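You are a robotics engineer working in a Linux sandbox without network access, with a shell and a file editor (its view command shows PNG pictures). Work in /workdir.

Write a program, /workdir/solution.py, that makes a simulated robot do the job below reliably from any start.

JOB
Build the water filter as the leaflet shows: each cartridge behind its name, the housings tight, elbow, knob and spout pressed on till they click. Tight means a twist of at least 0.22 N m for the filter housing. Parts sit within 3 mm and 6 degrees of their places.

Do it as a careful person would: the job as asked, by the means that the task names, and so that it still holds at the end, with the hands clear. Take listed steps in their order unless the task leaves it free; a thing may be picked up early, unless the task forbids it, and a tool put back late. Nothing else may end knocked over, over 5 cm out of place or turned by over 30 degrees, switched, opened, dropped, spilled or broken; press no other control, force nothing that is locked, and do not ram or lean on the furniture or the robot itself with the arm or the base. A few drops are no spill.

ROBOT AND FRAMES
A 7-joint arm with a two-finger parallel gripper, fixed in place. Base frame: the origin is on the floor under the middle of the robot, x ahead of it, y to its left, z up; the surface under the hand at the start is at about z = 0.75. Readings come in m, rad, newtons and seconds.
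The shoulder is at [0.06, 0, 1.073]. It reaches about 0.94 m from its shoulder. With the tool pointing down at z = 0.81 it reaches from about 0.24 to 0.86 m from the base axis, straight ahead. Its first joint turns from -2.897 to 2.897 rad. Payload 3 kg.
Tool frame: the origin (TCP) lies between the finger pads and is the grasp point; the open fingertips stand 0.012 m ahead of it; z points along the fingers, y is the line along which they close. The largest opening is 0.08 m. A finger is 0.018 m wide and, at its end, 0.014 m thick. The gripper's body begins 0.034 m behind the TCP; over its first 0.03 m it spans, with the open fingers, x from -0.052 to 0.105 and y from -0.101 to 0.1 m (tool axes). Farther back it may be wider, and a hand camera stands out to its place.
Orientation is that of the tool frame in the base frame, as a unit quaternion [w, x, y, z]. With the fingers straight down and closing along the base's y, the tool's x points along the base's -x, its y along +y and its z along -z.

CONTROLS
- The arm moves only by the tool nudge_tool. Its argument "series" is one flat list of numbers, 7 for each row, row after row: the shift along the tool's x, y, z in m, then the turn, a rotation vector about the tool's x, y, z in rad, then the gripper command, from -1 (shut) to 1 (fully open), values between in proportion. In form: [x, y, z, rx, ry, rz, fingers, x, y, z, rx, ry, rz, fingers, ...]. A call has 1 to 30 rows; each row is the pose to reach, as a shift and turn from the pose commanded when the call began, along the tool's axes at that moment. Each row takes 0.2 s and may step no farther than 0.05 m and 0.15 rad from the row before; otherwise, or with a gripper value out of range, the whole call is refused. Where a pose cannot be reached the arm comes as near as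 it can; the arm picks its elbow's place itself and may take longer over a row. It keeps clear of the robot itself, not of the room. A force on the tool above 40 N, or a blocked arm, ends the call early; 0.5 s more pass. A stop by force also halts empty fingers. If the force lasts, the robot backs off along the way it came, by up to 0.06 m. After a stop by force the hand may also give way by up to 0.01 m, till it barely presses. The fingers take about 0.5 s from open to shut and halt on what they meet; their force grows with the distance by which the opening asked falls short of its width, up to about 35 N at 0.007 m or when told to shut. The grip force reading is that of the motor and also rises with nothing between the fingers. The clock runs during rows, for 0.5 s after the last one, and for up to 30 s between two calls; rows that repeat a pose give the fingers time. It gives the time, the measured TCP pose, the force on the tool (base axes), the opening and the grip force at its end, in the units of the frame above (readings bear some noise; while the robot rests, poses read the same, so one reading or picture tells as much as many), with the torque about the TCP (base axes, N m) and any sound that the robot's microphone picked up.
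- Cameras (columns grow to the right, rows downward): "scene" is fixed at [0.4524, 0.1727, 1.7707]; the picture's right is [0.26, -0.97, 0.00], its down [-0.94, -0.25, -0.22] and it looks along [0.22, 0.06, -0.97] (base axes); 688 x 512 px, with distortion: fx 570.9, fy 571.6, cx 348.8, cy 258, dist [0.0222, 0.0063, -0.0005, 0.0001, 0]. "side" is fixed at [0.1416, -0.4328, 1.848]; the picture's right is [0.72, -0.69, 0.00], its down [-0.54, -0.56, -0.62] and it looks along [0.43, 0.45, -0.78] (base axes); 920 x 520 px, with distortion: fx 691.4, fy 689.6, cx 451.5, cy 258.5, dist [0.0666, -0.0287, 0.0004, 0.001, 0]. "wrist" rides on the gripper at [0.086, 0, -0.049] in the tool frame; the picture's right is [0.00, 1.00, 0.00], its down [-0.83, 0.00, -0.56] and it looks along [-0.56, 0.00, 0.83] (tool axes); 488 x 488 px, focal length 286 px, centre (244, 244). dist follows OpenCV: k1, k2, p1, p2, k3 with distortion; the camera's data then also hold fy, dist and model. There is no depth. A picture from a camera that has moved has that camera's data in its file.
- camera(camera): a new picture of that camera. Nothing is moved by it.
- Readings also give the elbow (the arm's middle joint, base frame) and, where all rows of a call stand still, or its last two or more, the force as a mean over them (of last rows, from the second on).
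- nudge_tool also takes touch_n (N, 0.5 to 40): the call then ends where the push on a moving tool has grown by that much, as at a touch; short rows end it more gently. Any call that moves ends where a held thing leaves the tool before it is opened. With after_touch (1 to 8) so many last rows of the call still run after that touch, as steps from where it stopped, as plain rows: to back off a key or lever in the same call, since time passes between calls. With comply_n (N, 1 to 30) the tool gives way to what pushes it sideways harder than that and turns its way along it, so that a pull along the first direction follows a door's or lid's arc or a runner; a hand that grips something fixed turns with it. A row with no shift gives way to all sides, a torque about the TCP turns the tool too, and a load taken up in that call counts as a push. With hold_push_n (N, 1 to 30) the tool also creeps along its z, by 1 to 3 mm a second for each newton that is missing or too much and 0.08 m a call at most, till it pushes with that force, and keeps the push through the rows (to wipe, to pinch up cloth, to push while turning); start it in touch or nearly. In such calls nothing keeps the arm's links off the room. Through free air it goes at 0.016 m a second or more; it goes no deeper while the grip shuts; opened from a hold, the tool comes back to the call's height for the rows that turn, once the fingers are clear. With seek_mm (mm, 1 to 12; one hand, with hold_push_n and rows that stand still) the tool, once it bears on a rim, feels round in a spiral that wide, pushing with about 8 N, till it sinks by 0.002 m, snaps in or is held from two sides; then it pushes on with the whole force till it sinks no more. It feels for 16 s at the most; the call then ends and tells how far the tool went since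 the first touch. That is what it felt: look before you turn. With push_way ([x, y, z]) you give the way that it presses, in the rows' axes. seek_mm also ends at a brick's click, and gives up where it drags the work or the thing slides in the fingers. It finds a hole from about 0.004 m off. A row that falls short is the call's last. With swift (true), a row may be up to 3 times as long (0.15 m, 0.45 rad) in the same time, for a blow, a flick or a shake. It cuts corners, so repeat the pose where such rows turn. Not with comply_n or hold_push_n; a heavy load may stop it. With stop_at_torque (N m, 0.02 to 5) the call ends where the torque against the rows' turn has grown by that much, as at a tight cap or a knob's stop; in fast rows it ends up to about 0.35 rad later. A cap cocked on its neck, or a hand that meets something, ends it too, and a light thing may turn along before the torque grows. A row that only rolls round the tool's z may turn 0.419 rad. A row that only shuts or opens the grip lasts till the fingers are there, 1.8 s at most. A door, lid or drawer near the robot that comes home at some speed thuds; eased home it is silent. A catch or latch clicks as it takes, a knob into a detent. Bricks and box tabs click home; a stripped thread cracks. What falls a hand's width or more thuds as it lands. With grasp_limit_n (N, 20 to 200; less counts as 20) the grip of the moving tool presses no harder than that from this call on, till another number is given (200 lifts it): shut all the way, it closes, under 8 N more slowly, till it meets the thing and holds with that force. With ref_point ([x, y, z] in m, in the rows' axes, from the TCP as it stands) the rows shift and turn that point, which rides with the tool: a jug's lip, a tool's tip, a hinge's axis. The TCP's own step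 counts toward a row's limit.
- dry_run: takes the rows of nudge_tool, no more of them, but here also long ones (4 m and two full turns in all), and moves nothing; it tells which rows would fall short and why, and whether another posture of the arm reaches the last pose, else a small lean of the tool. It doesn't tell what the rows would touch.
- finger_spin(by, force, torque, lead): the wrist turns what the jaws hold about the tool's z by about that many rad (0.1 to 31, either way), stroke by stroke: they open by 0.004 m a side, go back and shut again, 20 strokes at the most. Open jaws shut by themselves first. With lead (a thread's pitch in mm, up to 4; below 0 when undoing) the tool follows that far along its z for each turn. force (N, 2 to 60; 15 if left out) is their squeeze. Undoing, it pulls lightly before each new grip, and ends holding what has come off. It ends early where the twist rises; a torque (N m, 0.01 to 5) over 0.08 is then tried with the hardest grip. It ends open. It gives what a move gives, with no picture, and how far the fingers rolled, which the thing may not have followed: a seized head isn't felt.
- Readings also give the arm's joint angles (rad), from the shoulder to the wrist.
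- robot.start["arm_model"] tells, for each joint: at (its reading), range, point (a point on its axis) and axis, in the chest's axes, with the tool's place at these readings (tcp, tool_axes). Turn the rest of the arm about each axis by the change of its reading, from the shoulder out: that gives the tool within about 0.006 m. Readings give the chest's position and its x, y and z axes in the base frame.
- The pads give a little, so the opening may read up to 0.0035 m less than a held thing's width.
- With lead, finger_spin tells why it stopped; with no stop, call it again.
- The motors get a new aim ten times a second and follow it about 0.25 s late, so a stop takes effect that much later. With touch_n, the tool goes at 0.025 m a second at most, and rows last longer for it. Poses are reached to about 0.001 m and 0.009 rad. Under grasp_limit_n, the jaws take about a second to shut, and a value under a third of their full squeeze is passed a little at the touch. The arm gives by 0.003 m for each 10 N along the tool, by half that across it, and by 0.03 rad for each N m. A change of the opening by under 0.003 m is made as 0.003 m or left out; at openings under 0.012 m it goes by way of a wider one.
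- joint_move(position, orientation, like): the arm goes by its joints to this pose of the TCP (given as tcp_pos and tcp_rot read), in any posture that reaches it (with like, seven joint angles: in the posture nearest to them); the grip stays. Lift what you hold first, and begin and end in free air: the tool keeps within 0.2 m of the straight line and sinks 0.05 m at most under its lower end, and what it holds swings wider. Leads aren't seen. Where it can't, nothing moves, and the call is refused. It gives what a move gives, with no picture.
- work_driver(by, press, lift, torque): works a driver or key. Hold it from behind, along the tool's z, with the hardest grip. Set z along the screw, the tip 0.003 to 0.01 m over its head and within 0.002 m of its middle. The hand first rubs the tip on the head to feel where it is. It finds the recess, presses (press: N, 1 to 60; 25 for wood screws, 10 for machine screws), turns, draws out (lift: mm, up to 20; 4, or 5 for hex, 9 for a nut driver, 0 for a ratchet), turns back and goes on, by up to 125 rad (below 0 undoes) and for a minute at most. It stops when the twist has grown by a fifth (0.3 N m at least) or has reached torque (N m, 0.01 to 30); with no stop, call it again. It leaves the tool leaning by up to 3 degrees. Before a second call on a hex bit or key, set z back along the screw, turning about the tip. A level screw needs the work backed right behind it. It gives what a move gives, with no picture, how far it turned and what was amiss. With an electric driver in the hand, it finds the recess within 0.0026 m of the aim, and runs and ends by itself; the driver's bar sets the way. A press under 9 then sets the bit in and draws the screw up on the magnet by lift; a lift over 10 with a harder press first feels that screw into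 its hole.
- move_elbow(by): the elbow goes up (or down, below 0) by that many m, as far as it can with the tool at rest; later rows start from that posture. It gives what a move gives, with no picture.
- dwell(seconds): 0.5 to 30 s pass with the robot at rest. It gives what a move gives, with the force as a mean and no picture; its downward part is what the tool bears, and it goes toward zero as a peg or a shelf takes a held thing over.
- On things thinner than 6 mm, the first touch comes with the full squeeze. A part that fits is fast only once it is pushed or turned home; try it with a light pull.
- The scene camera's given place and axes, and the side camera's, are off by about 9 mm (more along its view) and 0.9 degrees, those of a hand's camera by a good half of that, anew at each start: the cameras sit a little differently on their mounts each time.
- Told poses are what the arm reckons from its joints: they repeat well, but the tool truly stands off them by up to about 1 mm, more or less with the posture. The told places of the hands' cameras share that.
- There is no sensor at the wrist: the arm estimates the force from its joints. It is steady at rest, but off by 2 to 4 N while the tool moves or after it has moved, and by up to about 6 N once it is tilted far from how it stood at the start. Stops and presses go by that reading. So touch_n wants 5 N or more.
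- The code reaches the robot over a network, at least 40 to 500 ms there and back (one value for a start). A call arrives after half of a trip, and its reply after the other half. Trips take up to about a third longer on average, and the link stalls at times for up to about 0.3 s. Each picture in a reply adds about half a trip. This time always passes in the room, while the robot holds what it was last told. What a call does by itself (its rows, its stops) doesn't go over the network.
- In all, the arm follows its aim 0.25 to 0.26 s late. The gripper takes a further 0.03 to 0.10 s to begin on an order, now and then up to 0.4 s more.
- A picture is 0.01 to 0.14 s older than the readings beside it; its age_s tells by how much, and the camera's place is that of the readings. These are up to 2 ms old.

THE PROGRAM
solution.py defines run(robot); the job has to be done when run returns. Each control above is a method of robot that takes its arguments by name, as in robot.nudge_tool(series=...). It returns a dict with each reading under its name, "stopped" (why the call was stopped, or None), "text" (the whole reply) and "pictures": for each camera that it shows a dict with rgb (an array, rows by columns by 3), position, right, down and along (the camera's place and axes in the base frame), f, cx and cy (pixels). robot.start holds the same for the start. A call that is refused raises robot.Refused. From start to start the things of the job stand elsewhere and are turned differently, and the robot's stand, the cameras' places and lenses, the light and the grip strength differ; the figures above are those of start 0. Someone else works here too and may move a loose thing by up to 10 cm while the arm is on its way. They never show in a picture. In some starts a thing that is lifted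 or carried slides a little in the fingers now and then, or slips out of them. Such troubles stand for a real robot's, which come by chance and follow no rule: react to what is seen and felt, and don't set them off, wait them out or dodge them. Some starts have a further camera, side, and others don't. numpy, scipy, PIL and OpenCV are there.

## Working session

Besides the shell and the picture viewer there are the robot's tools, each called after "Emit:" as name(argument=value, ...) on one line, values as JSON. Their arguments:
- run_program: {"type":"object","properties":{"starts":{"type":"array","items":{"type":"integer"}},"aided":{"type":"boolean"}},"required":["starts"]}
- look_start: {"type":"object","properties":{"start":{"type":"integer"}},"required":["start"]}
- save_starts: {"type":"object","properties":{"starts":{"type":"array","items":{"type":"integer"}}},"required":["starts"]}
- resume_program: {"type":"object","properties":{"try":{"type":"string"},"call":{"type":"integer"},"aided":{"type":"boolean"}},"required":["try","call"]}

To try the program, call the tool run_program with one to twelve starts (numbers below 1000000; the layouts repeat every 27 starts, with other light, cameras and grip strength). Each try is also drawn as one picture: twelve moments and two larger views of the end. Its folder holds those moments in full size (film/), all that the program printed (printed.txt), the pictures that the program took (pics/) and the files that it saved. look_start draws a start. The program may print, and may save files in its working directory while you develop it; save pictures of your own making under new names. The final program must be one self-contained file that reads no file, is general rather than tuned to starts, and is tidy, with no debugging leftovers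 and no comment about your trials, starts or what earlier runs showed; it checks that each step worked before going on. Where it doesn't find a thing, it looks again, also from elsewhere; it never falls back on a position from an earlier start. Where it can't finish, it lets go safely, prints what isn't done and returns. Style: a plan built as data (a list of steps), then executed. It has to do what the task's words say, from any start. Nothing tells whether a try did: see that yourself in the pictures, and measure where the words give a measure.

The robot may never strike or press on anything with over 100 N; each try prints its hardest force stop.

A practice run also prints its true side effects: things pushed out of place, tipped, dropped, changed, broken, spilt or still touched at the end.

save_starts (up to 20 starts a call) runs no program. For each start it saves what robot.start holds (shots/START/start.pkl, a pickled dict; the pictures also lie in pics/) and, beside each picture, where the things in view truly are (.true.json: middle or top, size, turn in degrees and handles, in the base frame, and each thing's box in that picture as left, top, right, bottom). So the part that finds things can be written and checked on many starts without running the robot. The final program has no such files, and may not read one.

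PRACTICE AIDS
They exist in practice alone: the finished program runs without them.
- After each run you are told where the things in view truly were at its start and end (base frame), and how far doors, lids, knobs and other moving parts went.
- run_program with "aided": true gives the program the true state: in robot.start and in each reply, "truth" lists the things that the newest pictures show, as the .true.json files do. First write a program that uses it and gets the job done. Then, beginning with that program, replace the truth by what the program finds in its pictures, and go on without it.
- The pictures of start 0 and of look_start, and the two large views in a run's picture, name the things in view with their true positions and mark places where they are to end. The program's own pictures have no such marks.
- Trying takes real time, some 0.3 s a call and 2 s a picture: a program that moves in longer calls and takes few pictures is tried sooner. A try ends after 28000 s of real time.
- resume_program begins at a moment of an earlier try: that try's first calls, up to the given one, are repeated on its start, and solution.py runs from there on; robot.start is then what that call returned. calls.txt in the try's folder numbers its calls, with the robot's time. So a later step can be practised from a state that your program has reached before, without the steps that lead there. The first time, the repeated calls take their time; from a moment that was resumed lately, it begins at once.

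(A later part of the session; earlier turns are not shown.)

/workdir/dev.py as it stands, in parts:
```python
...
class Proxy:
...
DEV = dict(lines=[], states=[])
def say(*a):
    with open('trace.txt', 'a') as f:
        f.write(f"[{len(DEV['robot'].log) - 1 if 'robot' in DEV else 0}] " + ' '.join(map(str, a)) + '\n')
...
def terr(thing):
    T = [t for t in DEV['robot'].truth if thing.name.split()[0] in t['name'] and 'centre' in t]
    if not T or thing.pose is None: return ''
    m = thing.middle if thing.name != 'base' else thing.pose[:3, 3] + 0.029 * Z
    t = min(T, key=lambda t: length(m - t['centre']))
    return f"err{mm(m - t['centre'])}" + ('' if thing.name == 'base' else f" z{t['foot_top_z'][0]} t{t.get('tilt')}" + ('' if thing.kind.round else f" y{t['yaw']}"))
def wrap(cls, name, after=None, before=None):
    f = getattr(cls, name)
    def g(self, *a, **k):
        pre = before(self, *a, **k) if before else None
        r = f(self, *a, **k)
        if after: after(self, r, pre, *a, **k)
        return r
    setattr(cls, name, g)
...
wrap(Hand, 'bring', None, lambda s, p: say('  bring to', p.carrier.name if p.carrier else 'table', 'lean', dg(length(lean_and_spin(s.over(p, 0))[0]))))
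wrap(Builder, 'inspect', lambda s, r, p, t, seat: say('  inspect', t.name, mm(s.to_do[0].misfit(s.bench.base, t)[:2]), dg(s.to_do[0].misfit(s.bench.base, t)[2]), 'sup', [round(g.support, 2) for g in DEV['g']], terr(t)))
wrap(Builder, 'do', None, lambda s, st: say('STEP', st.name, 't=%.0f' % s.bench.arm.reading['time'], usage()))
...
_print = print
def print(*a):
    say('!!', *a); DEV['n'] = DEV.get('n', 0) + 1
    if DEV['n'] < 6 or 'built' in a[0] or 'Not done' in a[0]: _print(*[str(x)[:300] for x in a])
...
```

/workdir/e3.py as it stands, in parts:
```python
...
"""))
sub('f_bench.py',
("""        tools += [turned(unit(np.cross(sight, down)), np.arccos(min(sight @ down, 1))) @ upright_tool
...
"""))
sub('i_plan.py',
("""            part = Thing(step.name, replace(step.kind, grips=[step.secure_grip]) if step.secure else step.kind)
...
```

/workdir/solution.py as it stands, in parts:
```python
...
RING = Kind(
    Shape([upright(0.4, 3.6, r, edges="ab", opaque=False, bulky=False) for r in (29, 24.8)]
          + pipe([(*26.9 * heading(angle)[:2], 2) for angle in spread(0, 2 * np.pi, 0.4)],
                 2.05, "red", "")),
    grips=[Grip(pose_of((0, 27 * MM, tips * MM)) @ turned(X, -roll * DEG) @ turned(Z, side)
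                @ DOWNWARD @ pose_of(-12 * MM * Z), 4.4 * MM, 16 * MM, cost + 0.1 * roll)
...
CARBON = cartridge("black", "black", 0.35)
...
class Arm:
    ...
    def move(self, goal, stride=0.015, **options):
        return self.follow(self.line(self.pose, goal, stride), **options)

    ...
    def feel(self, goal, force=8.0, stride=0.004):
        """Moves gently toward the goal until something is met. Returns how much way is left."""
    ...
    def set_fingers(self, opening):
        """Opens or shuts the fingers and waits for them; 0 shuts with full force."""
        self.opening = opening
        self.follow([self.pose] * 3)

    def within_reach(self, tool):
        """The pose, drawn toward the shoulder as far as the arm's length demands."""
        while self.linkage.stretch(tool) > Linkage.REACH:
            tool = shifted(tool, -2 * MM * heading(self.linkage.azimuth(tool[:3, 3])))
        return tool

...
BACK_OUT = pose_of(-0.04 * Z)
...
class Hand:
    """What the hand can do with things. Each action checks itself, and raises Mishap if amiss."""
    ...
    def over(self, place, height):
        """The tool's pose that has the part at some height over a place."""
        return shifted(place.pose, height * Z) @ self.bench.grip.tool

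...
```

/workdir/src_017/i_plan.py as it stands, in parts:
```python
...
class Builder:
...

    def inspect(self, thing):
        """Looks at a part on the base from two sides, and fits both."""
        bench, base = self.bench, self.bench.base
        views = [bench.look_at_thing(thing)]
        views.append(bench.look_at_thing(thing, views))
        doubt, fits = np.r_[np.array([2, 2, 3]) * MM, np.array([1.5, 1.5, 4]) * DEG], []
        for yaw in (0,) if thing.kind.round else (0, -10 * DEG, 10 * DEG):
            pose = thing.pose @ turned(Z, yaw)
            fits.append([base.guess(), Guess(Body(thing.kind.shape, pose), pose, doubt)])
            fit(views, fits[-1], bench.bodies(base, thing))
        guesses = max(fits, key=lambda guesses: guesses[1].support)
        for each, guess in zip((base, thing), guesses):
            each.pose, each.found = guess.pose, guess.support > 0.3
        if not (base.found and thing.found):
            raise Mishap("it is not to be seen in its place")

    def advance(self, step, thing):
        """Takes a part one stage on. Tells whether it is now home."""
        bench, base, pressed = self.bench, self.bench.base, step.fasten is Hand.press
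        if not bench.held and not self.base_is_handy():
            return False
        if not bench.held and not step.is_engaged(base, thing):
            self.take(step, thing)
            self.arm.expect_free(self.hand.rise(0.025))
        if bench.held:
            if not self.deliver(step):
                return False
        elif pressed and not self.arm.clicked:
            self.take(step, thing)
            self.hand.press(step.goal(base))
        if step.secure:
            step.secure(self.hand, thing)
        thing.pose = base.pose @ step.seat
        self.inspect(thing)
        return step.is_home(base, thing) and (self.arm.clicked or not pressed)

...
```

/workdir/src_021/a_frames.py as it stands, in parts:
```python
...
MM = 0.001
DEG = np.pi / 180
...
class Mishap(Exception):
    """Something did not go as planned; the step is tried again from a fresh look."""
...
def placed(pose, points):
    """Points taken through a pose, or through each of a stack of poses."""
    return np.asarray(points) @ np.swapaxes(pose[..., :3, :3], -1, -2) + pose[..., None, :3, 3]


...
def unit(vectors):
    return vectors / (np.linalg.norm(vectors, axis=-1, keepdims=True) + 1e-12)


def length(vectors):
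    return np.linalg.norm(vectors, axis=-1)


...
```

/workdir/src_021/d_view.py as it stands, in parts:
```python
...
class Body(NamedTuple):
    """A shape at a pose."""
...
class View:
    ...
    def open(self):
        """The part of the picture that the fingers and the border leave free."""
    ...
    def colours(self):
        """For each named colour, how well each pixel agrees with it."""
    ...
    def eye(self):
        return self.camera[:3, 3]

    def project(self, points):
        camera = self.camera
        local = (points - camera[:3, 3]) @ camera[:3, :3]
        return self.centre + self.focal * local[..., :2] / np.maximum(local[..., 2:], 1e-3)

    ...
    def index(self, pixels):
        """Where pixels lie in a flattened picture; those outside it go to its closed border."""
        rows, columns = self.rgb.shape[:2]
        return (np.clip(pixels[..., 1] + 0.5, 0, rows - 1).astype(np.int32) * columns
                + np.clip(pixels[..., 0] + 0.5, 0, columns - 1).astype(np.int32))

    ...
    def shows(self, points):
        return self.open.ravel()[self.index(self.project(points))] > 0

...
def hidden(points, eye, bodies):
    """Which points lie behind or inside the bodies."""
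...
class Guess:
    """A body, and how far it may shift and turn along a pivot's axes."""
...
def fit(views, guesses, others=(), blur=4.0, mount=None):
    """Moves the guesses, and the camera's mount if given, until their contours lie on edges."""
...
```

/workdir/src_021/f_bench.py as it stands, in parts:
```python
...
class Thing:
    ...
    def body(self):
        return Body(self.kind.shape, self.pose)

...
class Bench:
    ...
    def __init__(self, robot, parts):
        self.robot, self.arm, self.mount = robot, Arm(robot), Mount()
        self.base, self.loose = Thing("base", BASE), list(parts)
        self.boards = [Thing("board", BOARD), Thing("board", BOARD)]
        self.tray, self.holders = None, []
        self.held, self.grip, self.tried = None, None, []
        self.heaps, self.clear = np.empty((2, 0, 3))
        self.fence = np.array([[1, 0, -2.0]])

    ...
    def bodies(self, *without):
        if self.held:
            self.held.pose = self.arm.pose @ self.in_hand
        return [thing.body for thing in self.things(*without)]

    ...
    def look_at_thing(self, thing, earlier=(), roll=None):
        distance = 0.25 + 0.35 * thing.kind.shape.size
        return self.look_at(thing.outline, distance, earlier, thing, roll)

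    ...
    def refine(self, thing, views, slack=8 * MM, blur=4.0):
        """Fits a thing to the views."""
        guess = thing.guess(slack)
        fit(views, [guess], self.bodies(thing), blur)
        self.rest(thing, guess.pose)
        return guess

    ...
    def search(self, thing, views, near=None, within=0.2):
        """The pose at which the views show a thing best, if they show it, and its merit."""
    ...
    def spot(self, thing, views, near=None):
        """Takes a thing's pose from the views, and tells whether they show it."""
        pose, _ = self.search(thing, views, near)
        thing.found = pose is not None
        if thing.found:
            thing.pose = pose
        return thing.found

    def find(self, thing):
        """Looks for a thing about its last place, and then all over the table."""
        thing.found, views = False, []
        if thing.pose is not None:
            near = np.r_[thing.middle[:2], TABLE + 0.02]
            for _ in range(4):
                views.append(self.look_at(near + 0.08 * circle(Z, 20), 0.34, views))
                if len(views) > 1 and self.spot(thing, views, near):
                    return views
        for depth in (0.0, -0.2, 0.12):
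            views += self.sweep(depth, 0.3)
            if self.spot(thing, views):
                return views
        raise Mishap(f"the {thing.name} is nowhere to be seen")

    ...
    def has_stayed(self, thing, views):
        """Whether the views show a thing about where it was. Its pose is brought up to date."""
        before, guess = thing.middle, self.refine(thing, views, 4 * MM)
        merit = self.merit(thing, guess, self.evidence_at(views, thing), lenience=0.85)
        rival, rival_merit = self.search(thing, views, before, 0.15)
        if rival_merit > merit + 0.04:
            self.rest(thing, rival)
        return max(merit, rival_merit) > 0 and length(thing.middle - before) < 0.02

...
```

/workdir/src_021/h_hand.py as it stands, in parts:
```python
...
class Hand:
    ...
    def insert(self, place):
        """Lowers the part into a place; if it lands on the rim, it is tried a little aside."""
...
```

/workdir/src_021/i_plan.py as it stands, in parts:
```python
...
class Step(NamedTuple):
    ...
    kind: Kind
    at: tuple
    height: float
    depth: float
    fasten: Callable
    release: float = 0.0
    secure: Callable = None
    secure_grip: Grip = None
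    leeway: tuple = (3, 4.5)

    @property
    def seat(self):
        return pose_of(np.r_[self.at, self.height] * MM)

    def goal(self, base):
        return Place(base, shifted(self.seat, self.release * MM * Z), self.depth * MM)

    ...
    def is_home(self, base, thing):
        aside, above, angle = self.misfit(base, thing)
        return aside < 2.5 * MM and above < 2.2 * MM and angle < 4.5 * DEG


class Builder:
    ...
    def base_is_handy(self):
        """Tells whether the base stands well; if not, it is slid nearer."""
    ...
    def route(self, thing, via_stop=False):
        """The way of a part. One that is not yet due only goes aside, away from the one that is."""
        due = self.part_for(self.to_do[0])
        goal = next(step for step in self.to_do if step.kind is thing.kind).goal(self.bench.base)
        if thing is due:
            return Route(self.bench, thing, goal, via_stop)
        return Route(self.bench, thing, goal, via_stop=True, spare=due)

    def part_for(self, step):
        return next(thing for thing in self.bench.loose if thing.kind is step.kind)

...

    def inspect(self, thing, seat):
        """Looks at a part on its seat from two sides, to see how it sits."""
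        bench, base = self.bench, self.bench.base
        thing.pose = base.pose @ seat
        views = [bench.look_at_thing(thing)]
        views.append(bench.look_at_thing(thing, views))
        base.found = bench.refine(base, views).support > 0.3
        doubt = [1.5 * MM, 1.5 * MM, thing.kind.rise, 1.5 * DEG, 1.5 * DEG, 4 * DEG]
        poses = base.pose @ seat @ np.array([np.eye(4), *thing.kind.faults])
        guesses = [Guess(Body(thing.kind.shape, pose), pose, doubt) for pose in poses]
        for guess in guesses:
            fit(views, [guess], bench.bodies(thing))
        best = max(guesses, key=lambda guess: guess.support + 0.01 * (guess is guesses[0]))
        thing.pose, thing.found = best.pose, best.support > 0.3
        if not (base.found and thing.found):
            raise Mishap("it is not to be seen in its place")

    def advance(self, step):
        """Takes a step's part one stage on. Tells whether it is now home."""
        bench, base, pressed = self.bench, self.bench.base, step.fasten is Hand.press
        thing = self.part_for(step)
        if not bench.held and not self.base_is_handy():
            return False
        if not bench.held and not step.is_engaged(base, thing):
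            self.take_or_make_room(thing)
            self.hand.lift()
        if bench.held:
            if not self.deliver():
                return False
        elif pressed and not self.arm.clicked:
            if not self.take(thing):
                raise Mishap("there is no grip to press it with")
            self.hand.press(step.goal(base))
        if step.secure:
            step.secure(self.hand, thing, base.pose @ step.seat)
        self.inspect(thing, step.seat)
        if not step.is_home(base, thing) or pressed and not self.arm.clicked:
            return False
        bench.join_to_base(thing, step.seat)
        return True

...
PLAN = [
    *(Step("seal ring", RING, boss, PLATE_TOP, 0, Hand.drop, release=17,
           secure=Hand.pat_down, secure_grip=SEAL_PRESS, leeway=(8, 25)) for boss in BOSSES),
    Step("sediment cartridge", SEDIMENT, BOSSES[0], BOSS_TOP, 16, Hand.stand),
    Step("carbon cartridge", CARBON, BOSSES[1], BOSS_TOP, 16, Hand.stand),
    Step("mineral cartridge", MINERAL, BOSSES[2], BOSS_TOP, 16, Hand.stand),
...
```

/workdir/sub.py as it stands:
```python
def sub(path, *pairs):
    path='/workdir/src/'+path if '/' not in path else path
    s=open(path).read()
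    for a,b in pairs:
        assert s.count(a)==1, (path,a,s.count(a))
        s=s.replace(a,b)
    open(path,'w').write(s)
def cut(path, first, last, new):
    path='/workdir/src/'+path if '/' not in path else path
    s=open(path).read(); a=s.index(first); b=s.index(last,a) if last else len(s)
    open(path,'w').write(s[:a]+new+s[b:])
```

```bash
cd /workdir && grep -H "inspect" runs/01[5-9]*/trace.txt | python3 -c "
import sys,re,ast
for l in sys.stdin:
    m=re.search(r'inspect (.*?) (\[.*?\]) (\S+) sup (\[.*?\])(.*)',l)
    if not m: continue
    a=ast.literal_eval(m[2]); s=ast.literal_eval(m[4])
    if a[0]>2.3 or a[1]>1.8 or float(m[3])>4 or max(s)<.55: print(l.split('/')[1],l.split(':')[1].split()[0],m[1],a,m[3],max(s),m[5])
"; grep -h STEP runs/016_start20/trace.txt | cut -c1-40
```

```text
015_start1 [101] seal ring [2.0, 3.3] 1.8 0.75  err[1.4, -0.3, -4.4] z0.774 t17
015_start1 [107] seal ring [1.8, 2.2] 1.5 0.74  err[1.7, -0.1, -5.8] z0.774 t17
016_start14 [351] spout [0.7, 3.2] 4.1 0.76  err[6.7, -5.3, 1.1] z0.779 t3 y154.0
016_start14 [379] spout [0.2, 1.2] 5.0 0.76  err[-0.0, -0.8, -0.6] z0.779 t3 y146.0
016_start14 [407] spout [0.5, 0.5] 10.1 0.76  err[0.3, -1.0, -1.2] z0.779 t2 y151.0
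016_start14 [469] spout [0.2, 0.8] 5.9 0.76  err[0.6, -1.4, -1.3] z0.779 t3 y147.0
016_start20 [352] spout [0.2, 1.4] 13.1 0.71  err[0.6, -0.2, -1.7] z0.779 t2 y-157.0
016_start20 [388] spout [0.5, 1.6] 5.6 0.7  err[1.9, -0.4, -1.5] z0.779 t3 y-164.0
016_start20 [416] spout [0.4, 2.2] 11.1 0.69  err[1.3, -0.3, -1.5] z0.779 t2 y-158.0
016_start20 [454] spout [0.6, 1.2] 9.7 0.71  err[0.6, -1.0, -1.3] z0.779 t2 y-161.0
016_start20 [487] spout [0.8, 2.1] 8.3 0.7  err[2.2, 0.2, -0.6] z0.779 t2 y-159.0
016_start20 [523] spout [0.6, 2.1] 6.2 0.71  err[2.0, -0.3, -1.2] z0.779 t2 y-163.0
016_start20 [551] spout [0.3, 2.3] 14.0 0.7  err[2.4, -0.4, -0.6] z0.779 t3 y-153.0
016_start20 [590] spout [0.7, 2.5] 9.6 0.7  err[1.1, -0.5, -0.9] z0.779 t3 y-160.0
016_start20 [630] spout [0.3, -0.3] 11.0 0.71  err[0.9, -0.3, -2.8] z0.779 t2 y-160.0
016_start20 [665] spout [0.7, -0.1] 9.2 0.71  err[1.0, -0.3, -2.4] z0.779 t3 y-162.0
016_start20 [702] spout [0.6, -0.2] 11.9 0.73  err[1.0, -1.0, -2.4] z0.779 t2 y-159.0
017_start30 [101] seal ring [0.7, 2.3] 2.2 0.73  err[0.1, -0.8, -4.8] z0.774 t15
017_start30 [106] seal ring [0.8, 2.6] 2.6 0.74  err[-0.4, -0.8, -3.7] z0.774 t15
017_start30 [112] seal ring [0.9, 2.7] 2.7 0.72  err[-0.3, -0.7, -3.9] z0.774 t15
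017_start30 [116] seal ring [0.8, 2.7] 2.6 0.75  err[-0.3, -0.8, -3.5] z0.774 t15
017_start30 [122] seal ring [4.4, 0.9] 1.2 0.69  err[3.4, -4.6, -5.3] z0.774 t15
017_start31 [108] seal ring [0.1, 2.0] 0.4 0.74  err[-0.8, -1.8, -5.4] z0.778 t14
017_start32 [82] seal ring [0.5, 2.3] 2.1 0.77  err[0.1, -0.6, -3.2] z0.775 t13
017_start32 [87] seal ring [0.4, 2.2] 2.0 0.77  err[-0.1, -0.6, -3.2] z0.775 t13
017_start32 [93] seal ring [0.4, 2.3] 2.3 0.78  err[-0.3, -0.6, -3.3] z0.775 t13
017_start32 [97] seal ring [0.4, 2.3] 2.1 0.79  err[-0.3, -0.6, -3.3] z0.775 t13
017_start32 [103] seal ring [0.4, 2.0] 2.0 0.79  err[-0.3, -0.5, -3.7] z0.775 t13
017_start32 [129] seal ring [0.4, 2.3] 1.2 0.76  err[1.2, -0.6, -4.4] z0.775 t14
017_start32 [134] seal ring [0.4, 2.4] 1.6 0.75  err[1.0, -0.5, -4.3] z0.775 t14
017_start32 [169] seal ring [1.0, 2.4] 1.2 0.76  err[1.3, -0.4, -5.2] z0.775 t16
017_start32 [174] seal ring [1.1, 3.1] 1.9 0.78  err[1.0, -0.2, -4.6] z0.775 t16
017_start32 [180] seal ring [1.0, 2.0] 1.1 0.76  err[1.2, -0.1, -5.8] z0.775 t16
017_start32 [212] sediment cartridge [2.9, -1.4] 1.9 0.68  err[1.0, -0.5, -1.0] z0.792 t0
017_start36 [141] seal ring [0.2, 1.9] 0.6 0.75  err[-0.3, 0.2, -4.4] z0.777 t12
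018_start56 [109] seal ring [0.6, -3.0] 13.2 0.68  err[-1.5, 1.5, -2.8] z0.778 t0
018_start56 [125] seal ring [0.5, -2.4] 13.2 0.7  err[-0.2, 0.7, -2.4] z0.778 t0
018_start56 [141] seal ring [0.4, -2.7] 13.1 0.68  err[-1.3, 1.1, -2.4] z0.778 t0
018_start56 [158] seal ring [0.8, -3.2] 13.0 0.75  err[0.2, 1.7, -3.1] z0.778 t0
018_start56 [176] seal ring [0.6, -3.2] 13.0 0.81  err[-0.1, 1.0, -3.4] z0.778 t0
018_start56 [195] seal ring [0.6, -2.9] 13.4 0.84  err[0.4, 1.4, -2.8] z0.778 t0
018_start56 [212] seal ring [0.2, -2.7] 12.9 0.67  err[-1.3, 1.2, -2.4] z0.778 t0
018_start56 [228] seal ring [0.4, -2.9] 13.1 0.8  err[0.5, 1.2, -2.7] z0.778 t0
018_start56 [244] seal ring [0.3, -2.8] 13.0 0.8  err[0.3, 1.3, -2.9] z0.778 t0
018_start56 [262] seal ring [0.5, -2.8] 13.2 0.67  err[-1.0, 0.9, -2.4] z0.778 t0
018_start56 [276] seal ring [0.8, -3.3] 13.0 0.74  err[0.2, 1.7, -3.1] z0.778 t0
018_start56 [290] seal ring [0.4, -3.2] 13.3 0.83  err[-0.1, 1.5, -3.3] z0.778 t0
018_start57 [158] seal ring [0.6, -1.8] 12.3 0.86  err[-0.8, 0.5, -1.4] z0.778 t0
018_start57 [175] seal ring [0.5, -2.0] 13.2 0.87  err[-1.3, 1.0, -1.6] z0.778 t0
018_start57 [190] seal ring [0.6, -2.8] 13.0 0.88  err[-1.0, 0.5, -2.5] z0.778 t0
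018_start57 [207] seal ring [0.8, -1.7] 12.4 0.87  err[-1.2, 0.1, -1.4] z0.778 t0
018_start57 [224] seal ring [0.9, -2.9] 12.7 0.87  err[-0.5, 0.4, -2.5] z0.778 t0
018_start57 [243] seal ring [0.8, -2.0] 12.8 0.85  err[-0.6, 0.7, -1.7] z0.778 t0
018_start57 [260] seal ring [0.9, -0.6] 13.3 0.84  err[-0.9, 0.4, -0.3] z0.778 t0
018_start57 [279] seal ring [0.7, -1.9] 13.3 0.85  err[-0.3, 0.6, -1.6] z0.778 t0
018_start57 [294] seal ring [0.4, -2.1] 13.3 0.85  err[-1.3, -0.3, -1.6] z0.778 t0
018_start57 [308] seal ring [0.3, -2.4] 13.2 0.9  err[-1.0, -0.2, -2.1] z0.778 t0
018_start57 [325] seal ring [1.0, -3.0] 12.7 0.89  err[-0.9, 0.6, -2.6] z0.778 t0
018_start57 [343] seal ring [0.9, -2.6] 13.2 0.9  err[-0.3, 0.9, -2.2] z0.778 t0
018_start58 [141] seal ring [0.8, -2.9] 12.8 0.88  err[-0.2, -0.7, -2.7] z0.778 t0
018_start59 [90] seal ring [0.8, -1.1] 12.5 0.66  err[0.7, -1.0, -0.5] z0.778 t0
018_start59 [107] seal ring [0.2, -1.1] 12.2 0.74  err[-0.2, -1.4, -0.7] z0.778 t0
018_start59 [125] seal ring [0.3, -3.0] 13.2 0.77  err[0.2, -1.6, -2.9] z0.778 t0
018_start59 [141] seal ring [0.8, -3.3] 12.7 0.79  err[0.6, -1.0, -3.3] z0.778 t0
018_start59 [159] seal ring [0.9, -1.9] 12.9 0.66  err[-0.1, -0.4, -1.2] z0.778 t0
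018_start59 [175] seal ring [1.0, -2.3] 12.1 0.82  err[-0.2, -1.1, -2.2] z0.778 t0
018_start59 [191] seal ring [0.4, -2.8] 13.2 0.8  err[0.7, -0.9, -2.8] z0.778 t0
018_start59 [208] seal ring [0.3, -3.3] 13.1 0.67  err[-0.0, -0.0, -3.2] z0.778 t0
018_start59 [226] seal ring [0.6, -0.7] 11.9 0.66  err[0.1, -0.6, -0.1] z0.778 t0
018_start59 [284] seal ring [0.2, -0.5] 12.2 0.68  err[-0.7, 0.4, -0.1] z0.778 t0
018_start59 [300] seal ring [0.9, -1.0] 12.6 0.79  err[0.6, -1.2, -1.2] z0.778 t0
018_start59 [318] seal ring [0.6, -3.2] 13.0 0.68  err[0.0, -0.9, -3.3] z0.778 t0
018_start59 [413] sediment cartridge [1.7, -0.2] 1.1 0.54  err[0.0, -1.7, 0.0] z0.792 t0
018_start59 [826] spout [0.4, -1.7] 3.2 0.52  err[0.0, -0.2, -1.2] z0.78 t0 y0.0
018_start61 [115] seal ring [0.6, -2.2] 12.8 0.73  err[-1.1, -0.4, -2.4] z0.778 t0
018_start61 [134] seal ring [0.7, -2.2] 13.1 0.71  err[-1.3, -0.2, -2.4] z0.778 t0
018_start61 [150] seal ring [0.6, -2.3] 12.8 0.74  err[-1.0, -0.5, -2.2] z0.778 t0
018_start61 [169] seal ring [0.7, -2.5] 12.9 0.73  err[-1.7, -0.3, -2.3] z0.778 t0
018_start61 [185] seal ring [0.5, -2.6] 12.7 0.72  err[-1.5, -0.4, -2.7] z0.778 t0
018_start61 [204] seal ring [0.8, -3.2] 12.7 0.75  err[-0.9, -0.6, -3.3] z0.778 t0
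018_start61 [219] seal ring [0.9, -3.2] 12.7 0.75  err[-1.0, -0.6, -2.9] z0.778 t0
018_start61 [236] seal ring [0.7, -2.2] 12.8 0.72  err[-1.1, -0.5, -2.2] z0.778 t0
018_start61 [254] seal ring [0.6, -2.2] 13.0 0.7  err[-1.0, -0.5, -2.2] z0.778 t0
018_start61 [271] seal ring [0.5, -1.6] 12.3 0.72  err[-0.9, -1.1, -1.5] z0.778 t0
018_start61 [287] seal ring [0.7, -2.2] 13.1 0.84  err[-0.6, -0.5, -2.1] z0.778 t0
018_start64 [139] seal ring [2.2, -2.3] 13.1 0.61  err[-0.6, 0.6, -8.3] z0.775 t15
018_start64 [154] seal ring [0.5, -0.9] 12.8 0.81  err[-1.6, 1.2, -0.1] z0.778 t0
018_start64 [213] seal ring [0.8, -1.2] 12.5 0.81  err[-1.6, 1.5, 0.5] z0.778 t0
018_start64 [230] seal ring [1.0, -1.3] 12.7 0.83  err[-0.9, 0.3, -0.5] z0.778 t0
018_start64 [248] seal ring [0.9, -1.9] 12.0 0.8  err[-0.4, 0.4, -0.3] z0.778 t0
018_start68 [610] spout [0.7, -0.8] 4.5 0.59  err[-0.8, -1.0, -0.1] z0.78 t0 y134.0
018_start74 [135] seal ring [0.5, -2.5] 12.7 0.88  err[0.6, -0.1, -2.6] z0.778 t0
018_start74 [154] seal ring [0.7, -2.4] 12.5 0.86  err[-0.3, 0.8, -2.3] z0.778 t0
018_start74 [170] seal ring [1.1, -2.9] 12.9 0.89  err[-0.1, 0.5, -2.8] z0.778 t0
018_start74 [186] seal ring [1.1, -2.9] 12.6 0.88  err[0.2, 0.4, -3.1] z0.778 t0
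018_start74 [200] seal ring [1.0, -2.9] 12.8 0.88  err[0.0, 0.1, -2.8] z0.778 t0
018_start74 [217] seal ring [1.1, -3.4] 12.6 0.91  err[0.0, 0.3, -3.4] z0.778 t0
018_start74 [231] seal ring [0.8, -1.9] 12.2 0.88  err[-0.1, -0.1, -1.9] z0.778 t0
018_start74 [248] seal ring [0.6, -1.7] 12.0 0.86  err[-0.2, 0.5, -1.6] z0.778 t0
018_start74 [265] seal ring [0.6, -2.2] 12.4 0.87  err[-0.4, 1.0, -2.2] z0.778 t0
018_start74 [282] seal ring [0.5, -1.8] 12.3 0.85  err[-0.6, 0.5, -1.5] z0.778 t0
018_start74 [298] seal ring [0.3, -1.5] 12.5 0.85  err[-0.8, -0.3, -1.1] z0.778 t0
018_start74 [317] seal ring [0.3, -1.3] 12.3 0.83  err[-0.8, -0.4, -1.2] z0.778 t0
019_start70 [179] seal ring [0.2, -0.0] 0.7 0.52  err[0.6, 0.3, -0.1] z0.778 t0
019_start70 [210] sediment cartridge [0.3, 0.1] 0.9 0.51  err[1.5, 0.3, 0.2] z0.792 t0
[42] STEP elbow t=104
[206] STEP knob t=502
[286] STEP spout t=681
```

```bash
cd /workdir && export OMP_NUM_THREADS=1 && cat > /tmp/ed.py <<'E'
import sys; sys.path.insert(0,'/workdir')
from sub import sub,cut
open('src/d_view.py','a').write('''

def colouring(views, body, others):
    """How well a body's colours are borne out where nothing hides it."""
    coat, names, scores = placed(body.pose, body.shape.coat), body.shape.coat_colour, [0.0]
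    for view in views:
        before = coat + 2 * MM * unit(view.eye - coat)
        plain = view.shows(coat) & ~hidden(before, view.eye, [body, *others])
        pixels = view.index(view.project(coat[plain]))
        scores += [view.colours[name].flat[pixel] for name, pixel in zip(names[plain], pixels)]
    return np.mean(scores)
''')
sub('f_bench.py',
('''        self.held, self.grip, self.tried = None, None, []
''','''        self.due, self.seat = None, None
        self.held, self.grip, self.tried = None, None, []
'''),
('''    def find(self, thing):
''','''    def is_seated(self, thing, views, least_support=0.47, within=np.inf):
        """Whether the views show the part that is due on its seat; if so, it gets that pose.

        The seat counts only `within` some distance of the part's last place."""
        if thing is not self.due or not self.base.found:
            return False
        seat, others = self.base.pose @ self.seat, self.bodies(thing)
        if length((thing.pose - seat)[:2, 3]) > within:
            return False
        doubt = [1.5 * MM, 1.5 * MM, thing.kind.rise, 1.5 * DEG, 1.5 * DEG, 4 * DEG]
        guesses = [Guess(Body(thing.kind.shape, pose), pose, doubt)
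                   for pose in seat @ np.array([np.eye(4), *thing.kind.faults])]
        for guess in guesses:
            fit(views, [guess], others)
        best = max(guesses, key=lambda guess: guess.support + 0.01 * (guess is guesses[0]))
        if best.support < least_support or colouring(views, best.body, others) < 0.3:
            return False
        thing.pose, thing.found = best.pose, True
        return True

    def find(self, thing):
'''),
('''                if len(views) > 1 and self.spot(thing, views, near):
                    return views
''','''                if len(views) > 1 and self.spot(thing, views, near):
                    return views
            if self.is_seated(thing, views):
                return views
'''),
('''        before, guess = thing.middle, self.refine(thing, views, 4 * MM)
''','''        if self.is_seated(thing, views, within=10 * MM):
            return True
        before, guess = thing.middle, self.refine(thing, views, 4 * MM)
'''))
cut('i_plan.py','    def inspect(self','    def advance(self','''    def inspect(self, thing):
        """Looks at a part on its seat from two sides, to see how it sits."""
        bench, base = self.bench, self.bench.base
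        thing.pose = base.pose @ bench.seat
        views = [bench.look_at_thing(thing)]
        views.append(bench.look_at_thing(thing, views))
        base.found = bench.refine(base, views).support > 0.3
        thing.found = bench.is_seated(thing, views, least_support=0.4)
        if not thing.found:
            raise Mishap("it is not to be seen in its place")

''')
sub('i_plan.py',
('self.inspect(thing, step.seat)','self.inspect(thing)'),
('''        thing = self.part_for(step)
        if not bench.held and not self.base_is_handy():
''','''        bench.due = thing = self.part_for(step)
        bench.seat = step.seat
        if not bench.held and not self.base_is_handy():
'''),
('leeway: tuple = (3, 4.5)','leeway: tuple = (4, 4.5)'),
('aside < 2.5 * MM and above < 2.2 * MM','aside < 4 * MM and above < 2.8 * MM'),
('''        due = self.part_for(self.to_do[0])
''','''        due = self.bench.due
'''))
sub('/workdir/dev.py',("lambda s, r, p, t, seat: say('  inspect'","lambda s, r, p, t: say('  inspect'"))
open('dev.py','a').write('''wrap(Bench, 'is_seated', lambda s, r, p, t, v, *a, **k: (r or 'within' not in k) and t is s.due and say('  seated?', t.name, r, len(v), [round(g.support, 2) for g in DEV['g']][:3], terr(t)))
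''')
E
python3 /tmp/ed.py && grep -n "part_for\|\.due" src/*.py && cat mk.sh && cat src/g_route.py | sed -n 1,200p
```

```text
src/f_bench.py:66:        self.due, self.seat = None, None
src/f_bench.py:250:        if thing is not self.due or not self.base.found:
src/i_plan.py:118:        due = self.bench.due
src/i_plan.py:124:    def part_for(self, step):
src/i_plan.py:182:        bench.due = thing = self.part_for(step)
cd /workdir; cat src/*.py dev.py > solution.py && python -c "import solution"


# ---------------------------------------------------------------------------------------------
# Choosing grips, and stops on the way where one grip cannot do
# ---------------------------------------------------------------------------------------------

BACK_OUT = pose_of(-0.04 * Z)
REGRIP_COST = 8.0
REPEAT_COST = 5.0
DEAD_END_COST = 200.0


class Place(NamedTuple):
    """A pose on a carrier (None: the table), and the depth by which a part goes into it."""
    carrier: Thing
    local: np.ndarray
    depth: float = 0.0

    @property
    def pose(self):
        return self.local if self.carrier is None else self.carrier.pose @ self.local


class Room:
    """Rates tool poses by the room about the hand and the arm, and by their ease of reach."""

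    def __init__(self, bench, *without):
        self.bench, self.linkage = bench, bench.arm.linkage
        self.firm, self.heaped = bench.relief(*without, heaps=False), bench.relief(*without)

    def costs(self, tools, openings):
        """Infinite where the tool cannot stand, or cannot back out along the fingers."""
        costs = np.full(len(tools), np.inf)
        tilts = np.arccos(np.clip(-tools[:, 2, 2], -1, 1))
        stretch = np.maximum(self.linkage.stretch(tools), self.linkage.stretch(tools @ BACK_OUT))
        worth = np.flatnonzero((tilts < 68 * DEG) & (abs(tools[:, 2, 1]) < 0.24)
                               & (stretch < Linkage.REACH))
        for batch in np.array_split(worth, 1 + len(worth) // 300):
            if len(batch):
                costs[batch] = self.crowding(tools[batch], openings[batch])
        for tried in self.bench.tried:
            change = (tools - tried)[:, :3] / [0.4, 0.4, 0.4, 0.02]
            costs += REPEAT_COST * np.exp(-(change ** 2).sum((1, 2)))
        return (costs + 1.5 * tilts ** 2 + 10 * tools[:, 2, 1] ** 2
                + 100 * np.maximum(stretch - Linkage.EASY_REACH, 0))

    def crowding(self, tools, openings):
        costs, gap = np.full(len(tools), np.inf), self.firm.gap
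        fingers, hand = finger_points(tools, openings), placed(tools, HAND)
        scraping = np.maximum(0.5 * MM - gap(fingers), 0)
        free = np.flatnonzero(scraping < 2 * MM)
        free = free[gap(hand[free]) > 3 * MM]
        if len(free):
            _, margins, forearms = self.linkage.solve(tools[free])
            back = BACK_OUT[2, 3] * tools[free, None, :3, 2]
            fingers, body = fingers[free], np.concatenate([hand[free], forearms], 1)
            near = np.minimum(gap(fingers + 5 * MM * Z), gap(fingers + back / 2))
            wide = np.min([gap(body), gap(body + back), gap(fingers + back) + 2 * MM], 0)
            indoors = self.bench.indoors(body[:, ::7] + back, 0.02)
            sound = (margins > 0.08) & (wide > 3 * MM) & indoors
            brushing = np.maximum(6 * MM - self.heaped.gap(body), 0)
            costs[free[sound]] = (8 * np.exp(-np.maximum(near, -MM) / (2.5 * MM))
                                  + 12 * np.exp(-np.maximum(wide, 0) / (4 * MM))
                                  + 150 * brushing + 10 * np.maximum(0.35 - margins, 0))[sound]
        return costs + 8 * scraping / MM

    def rate(self, kind, poses):
        """For a part at each pose: the cost of each grip, and its best spin about its own axis."""
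        spins = SPINS if kind.round else SPINS[:1]
        holds, _, openings, _ = (np.array(column)[:, None] for column in zip(*kind.grips))
        tools = np.array(poses)[:, None, None] @ spins @ holds
        openings = np.broadcast_to(openings, tools.shape[:3])
        costs = self.costs(tools.reshape(-1, 4, 4), openings.ravel()).reshape(openings.shape)
        return costs.min(2), spins[costs.argmin(2)]


class Route:
    """The cheapest way of a part to its place, with up to three stops to change the grip.

    With `via_stop` it does not go there directly. No stop lies near a thing to `spare`."""

    def __init__(self, bench, thing, goal, via_stop=False, spare=None):
        self.bench, self.thing, self.kind, self.goal = bench, thing, thing.kind, goal
        self.via_stop, self.spare = via_stop, spare
        if bench.held is thing:
            self.kind = replace(self.kind, grips=[bench.grip, *self.kind.grips])
        self.room = Room(bench, thing)
        self.own = np.array([grip.cost for grip in self.kind.grips])
        (direct,), (self.goal_spins,) = self.room.rate(self.kind, [goal.pose])
        self.direct = direct + self.own

    def stops(self):
        """Places to leave the part at, each with the pose that it then rests in."""
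        bench, kind, stops = self.bench, self.kind, []
        if kind.stemmed:
            for holder in bench.holders:
                places = [Place(bench.tray, pose, 14 * MM)
                          for pose in holder @ pose_of(2 * MM * Z) @ SPINS]
                stops += [(place, place.pose) for place in places]
        spot = self.free_spot()
        for rest in kind.rests[kind.stemmed:3] if spot is not None else ():
            for yaw in SPINS[:1] if kind.spins_freely(rest) else SPINS[::2]:
                for tilt in (0, -30 * DEG, 30 * DEG) if kind.squat else (0,):
                    poses = [yaw @ rest @ turned(Y, angle) for angle in (tilt, 0)]
                    left, lying_pose = (shifted(pose, spot - self.footing(pose)) for pose in poses)
                    stops.append((Place(None, left), lying_pose))
        if self.spare:
            stops = [stop for stop in stops if length(stop[1][:3, 3] - self.spare.middle) > 0.1]
        outline = kind.shape.outline
        return [(place, rests) for place, rests in stops
                if self.room.firm.gap(placed(place.pose, outline) + (place.depth + 2 * MM) * Z) > 0]

    def footing(self, pose):
        """The point under the part's middle, level with its lowest point."""
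        points = placed(pose, self.kind.shape.skin)
        return np.r_[points[:, :2].mean(0), points[:, 2].min()]

    def free_spot(self):
        """A bare place on the table, within easy reach and far from everything."""
        bench, cells = self.bench, self.bench.clear
        if not len(cells):
            return None
        others = np.vstack([some(bench.heaps, 500) if len(bench.heaps) else bench.heaps,
                            *(thing.outline for thing in bench.things(self.thing))])
        room = KDTree(others[:, :2]).query(cells[:, :2])[0]
        awkwardness = 0.5 * abs(bench.arm.linkage.radius(cells) - 0.45)
        return cells[np.argmax(np.minimum(room, 0.13) - awkwardness)]

    @cached_property
    def detour(self):
        """For each grip: the cost by way of the best stop, and that stop."""
        stops = self.stops()
        if not stops:
            return np.full(len(self.own), np.inf), [None] * len(self.own)
        leaving, spins = self.room.rate(self.kind, [place.pose for place, _ in stops])
        taking, settled = leaving.copy(), [k for k, (place, rests) in enumerate(stops)
                                           if not np.allclose(place.pose, rests)]
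        if settled:
            taking[settled] = self.room.rate(self.kind, [stops[k][1] for k in settled])[0]
            leaving[settled] += 3
        onward = self.direct
        for _ in range(3):
            rest_of_way = np.minimum((taking + onward).min(1, keepdims=True), DEAD_END_COST)
            costs = leaving + rest_of_way + REGRIP_COST + self.own
            onward = np.minimum(self.direct, costs.min(0))
        return costs.min(0), [stops[k][0]._replace(local=stops[k][0].local @ spins[k, grip])
                              for grip, k in enumerate(costs.argmin(0))]

    def first_grip(self):
        """The grip to take the part with, if there is one."""
        (costs,), (spins,) = self.room.rate(self.kind, [self.thing.pose])
        totals = costs + (np.inf if self.via_stop else self.direct)
        if totals.min() > costs.min() + REGRIP_COST + 2 and np.isfinite(costs).any():
            totals = np.minimum(totals, costs + self.detour[0])
        if totals.min() > DEAD_END_COST:
            return None
        best = int(np.argmin(totals))
        grip = self.kind.grips[best]
        return grip._replace(tool=spins[best] @ grip.tool)

    def destination(self):
        """Where to go with the part as it is held: to the goal or to a stop."""
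        direct = np.inf if self.via_stop else self.direct[0]
        if direct > REGRIP_COST + 2 and self.detour[0][0] < direct:
            return self.detour[1][0]
        if not np.isfinite(direct):
            raise Mishap("there is no room to put it down")
        return self.goal._replace(local=self.goal.local @ self.goal_spins[0])
```

```bash
cd /workdir && export OMP_NUM_THREADS=1 && python3 - <<'E'
from sub import sub
sub('i_plan.py',('''    def part_for(self, step):
        return next(thing for thing in self.bench.loose if thing.kind is step.kind)

''',''),('''        bench.due = thing = self.part_for(step)
        bench.seat = step.seat
''','''        thing = next(each for each in bench.loose if each.kind is step.kind)
        bench.due, bench.seat = thing, step.seat
'''))
E
cat > inject.py <<'E'


# ---- fault injection ----
DONE = set()
def once(key):
    if key in DONE: return False
    DONE.add(key); return True
def lose(hand, place, height):
    arm = hand.arm
    say('INJECT drop', hand.bench.held.name)
    arm.feel(hand.over(place, height))
    start = arm.pose
    arm.set_fingers(hand.bench.grip.opening if hand.bench.held.kind is not RING else 9 * MM)
    arm.move(arm.within_reach(arm.pose @ BACK_OUT), 0.008)
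    arm.set_fingers(0)
    raise Mishap("the part slipped (injected)")
_lower, _cover, _drop, _rise = Hand.lower, Hand.cover, Hand.drop, Hand.rise
def lower(self, place):
    t = self.bench.held
    if place.carrier is self.bench.base and t.kind is not CARBON and once(t.name): lose(self, place, 8 * MM)
    return _lower(self, place)
def cover(self, place):
    if once('housing'): lose(self, place, 25 * MM)
    return _cover(self, place)
def drop(self, place):
    if once('ring'): lose(self, place, 0)
    return _drop(self, place)
def rise(self, height):
    t = self.bench.held
    if t and t.kind is CARBON and once('stay'):
        say('INJECT stay behind')
        self.arm.set_fingers(0.05); r = _rise(self, 0.021); self.arm.set_fingers(0); return _rise(self, 0.004)
    return _rise(self, height)
Hand.lower, Hand.rise = lower, rise
PLAN[:] = [s._replace(fasten={_cover: cover, _drop: drop}.get(s.fasten, s.fasten)) for s in PLAN]
E
cat src/*.py dev.py inject.py > solution.py && python3 -c "import solution" && sed -i 's/print(\*a)/print(*a)/' /dev/null
```

```text
sed: couldn't edit /dev/null: not a regular file
```

Emit:
run_program(starts=[109,107], aided=true)

```text
start 109: the program ran to its end; ended at 2169 s after 877 calls; force stops 0; side effects: none; picture: runs/025_start109/film.png
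truly, at the start (base frame, m): filter base middle [0.642, 0.096, 0.779], turned -32.0 degrees; seal ring middle [0.575, 0.316, 0.768], turned 92.0 degrees; sediment cartridge middle [0.785, 0.419, 0.803], turned 155.0 degrees; seal ring middle [0.673, 0.318, 0.768], turned 92.0 degrees; carbon cartridge middle [0.572, 0.416, 0.803], turned 92.0 degrees; seal ring middle [0.771, 0.321, 0.768], turned 92.0 degrees; mineral cartridge middle [0.689, 0.423, 0.803], turned 6.0 degrees; filter housing middle [0.574, -0.128, 0.822], turned -171.0 degrees; filter housing middle [0.658, -0.118, 0.822], turned 91.0 degrees; filter housing middle [0.763, -0.134, 0.822], turned 34.0 degrees; inlet elbow middle [0.549, -0.225, 0.78], turned -89.0 degrees; valve knob middle [0.648, -0.224, 0.768], turned 91.0 degrees; filter spout middle [0.744, -0.223, 0.844], turned -89.0 degrees; cartridge board middle [0.671, 0.366, 0.758], turned -88.0 degrees
truly, at the end (base frame, m): filter base middle [0.642, 0.096, 0.779], turned -32.0 degrees; seal ring middle [0.731, 0.073, 0.78], turned 136.0 degrees; sediment cartridge middle [0.582, 0.166, 0.837], turned -116.0 degrees; seal ring middle [0.656, 0.12, 0.78], turned -75.0 degrees; carbon cartridge middle [0.657, 0.121, 0.837], turned -76.0 degrees; seal ring middle [0.582, 0.167, 0.78], turned 135.0 degrees; mineral cartridge middle [0.73, 0.074, 0.837], turned 140.0 degrees; filter housing middle [0.731, 0.074, 0.846], turned -5.0 degrees; filter housing middle [0.582, 0.167, 0.846], turned -25.0 degrees; filter housing middle [0.657, 0.12, 0.846], turned 48.0 degrees; inlet elbow middle [0.521, 0.106, 0.8], turned -30.0 degrees; valve knob middle [0.617, 0.057, 0.794], turned -137.0 degrees; filter spout middle [0.695, -0.022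, 0.865], turned -32.0 degrees; filter leaflet middle [0.945, 0.097, 0.883], turned -90.0 degrees; housing board middle [0.659, -0.166, 0.762], turned -89.0 degrees; cartridge board middle [0.671, 0.366, 0.758], turned -88.0 degrees
seal ring: the part slipped (injected)
sediment cartridge: the part slipped (injected)
carbon cartridge: it did not find its way in
carbon cartridge: it has slid in the fingers
mineral cartridge: the part slipped (injected)
The water filter is built.

start 107: the program ran to its end; ended at 1860 s after 714 calls; force stops 1, the hardest at 40 N; side effects: none; picture: runs/025_start107/film.png
truly, at the start (base frame, m): filter base middle [0.702, 0.129, 0.779], turned 177.0 degrees; seal ring middle [0.602, 0.352, 0.768], turned 95.0 degrees; sediment cartridge middle [0.789, 0.467, 0.803], turned 95.0 degrees; seal ring middle [0.7, 0.36, 0.768], turned 95.0 degrees; carbon cartridge middle [0.594, 0.452, 0.803], turned 95.0 degrees; seal ring middle [0.797, 0.367, 0.768], turned 95.0 degrees; mineral cartridge middle [0.692, 0.459, 0.803], turned 95.0 degrees; filter housing middle [0.606, -0.08, 0.822], turned 94.0 degrees; filter housing middle [0.704, -0.074, 0.822], turned 94.0 degrees; filter housing middle [0.816, -0.053, 0.822], turned 3.0 degrees; inlet elbow middle [0.601, -0.187, 0.78], turned -86.0 degrees; valve knob middle [0.699, -0.18, 0.768], turned 94.0 degrees; filter spout middle [0.795, -0.174, 0.844], turned -86.0 degrees; checked towel middle [0.704, -0.35, 0.773], its own corners [[0.709, -0.344, 0.751], [0.775, -0.278, 0.756], [0.67, -0.344, 0.78], [0.573, -0.328, 0.751]], 20% lying open
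truly, at the end (base frame, m): filter base middle [0.634, 0.094, 0.779], turned 171.0 degrees; seal ring middle [0.631, 0.066, 0.78], turned 87.0 degrees; sediment cartridge middle [0.717, 0.053, 0.837], turned 26.0 degrees; seal ring middle [0.717, 0.053, 0.78], turned 2.0 degrees; carbon cartridge middle [0.63, 0.067, 0.837], turned 146.0 degrees; seal ring middle [0.544, 0.079, 0.78], turned 10.0 degrees; mineral cartridge middle [0.544, 0.08, 0.837], turned 132.0 degrees; filter housing middle [0.717, 0.053, 0.846], turned -64.0 degrees; filter housing middle [0.63, 0.066, 0.846], turned -94.0 degrees; filter housing middle [0.543, 0.079, 0.846], turned -71.0 degrees; inlet elbow middle [0.75, 0.133, 0.8], turned 169.0 degrees; valve knob middle [0.641, 0.139, 0.794], turned -110.0 degrees; filter spout middle [0.538, 0.182, 0.865], turned 172.0 degrees; cartridge board middle [0.696, 0.407, 0.758], turned -85.0 degrees
seal ring: the part slipped (injected)
sediment cartridge: the part slipped (injected)
carbon cartridge: it slid through the fingers as it was lifted
mineral cartridge: the part slipped (injected)
housing: the part slipped (injected)
The water filter is built.
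```

```bash
cd /workdir && ls && ls runs | tail -30 && grep -n "INJECT\|!!" runs/025_start109/trace.txt | head -40
```

```text
cal.pkl
cam.py
col.pkl
dev.py
dv.py
e1.py
e2.py
e3.py
exp.py
g7.pkl
geo.py
h1.pkl
h2.pkl
inject.py
lg.py
lib0.py
meas2.py
meas3.py
mk.sh
mon.sh
mon.txt
montage.py
mp.py
o1.txt
o2.txt
ob.py
pics
pm.py
pr.py
rp.py
runs
sh.py
shots
solution.py
src
src_017
src_018
src_020
src_021
start0
sub.py
t1.py
t10.py
t11.py
t12.py
t13.py
t14.py
t15.py
t16.py
t17.py
t18.py
t19.py
t2.py
t20.py
t21.py
t22.py
t23.py
t24.py
t25.py
t26.py
t27.py
t28.py
t29.py
t3.py
t30.py
t31.py
t32.py
t33.py
t34.py
t35.py
t36.py
t37.py
t38.py
t39.py
t4.py
t40.py
t41.py
t42.py
t43.py
t44.py
t45.py
t46.py
t5.py
t6.py
t7.py
t8.py
t9.py
tr.py
tv.sh
viz
018_start74
019_start101
019_start58
019_start66
019_start70
019_start76
019_start79
019_start83
019_start84
019_start88
020_start100
020_start102
020_start105
020_start107
020_start82
020_start92
020_start96
020_start98
020_start99
023_start108
023_start109
023_start110
023_start111
023_start112
023_start113
023_start114
023_start115
023_start116
025_start107
025_start109
21:[79] INJECT drop seal ring
22:[83] !! seal ring: the part slipped (injected)
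65:[208] INJECT drop sediment cartridge
67:[213] !! sediment cartridge: the part slipped (injected)
83:[242] INJECT stay behind
143:[337] !! carbon cartridge: it did not find its way in
149:[345] !! carbon cartridge: it has slid in the fingers
188:[404] INJECT drop mineral cartridge
189:[408] !! mineral cartridge: the part slipped (injected)
229:[486] INJECT drop housing
230:[490] !! housing: the part slipped (injected)
289:[611] INJECT drop elbow
290:[615] !! elbow: the part slipped (injected)
316:[673] INJECT drop knob
317:[677] !! knob: the part slipped (injected)
330:[704] !! knob: no grip leads to its place
362:[766] INJECT drop spout
363:[770] !! spout: the part slipped (injected)
375:[803] !! spout: the fingers met something on their way to it
379:[819] !! spout: the fingers did not close on it as they should
383:[837] !! spout: the fingers did not close on it as they should
402:[877] !! The water filter is built.
```

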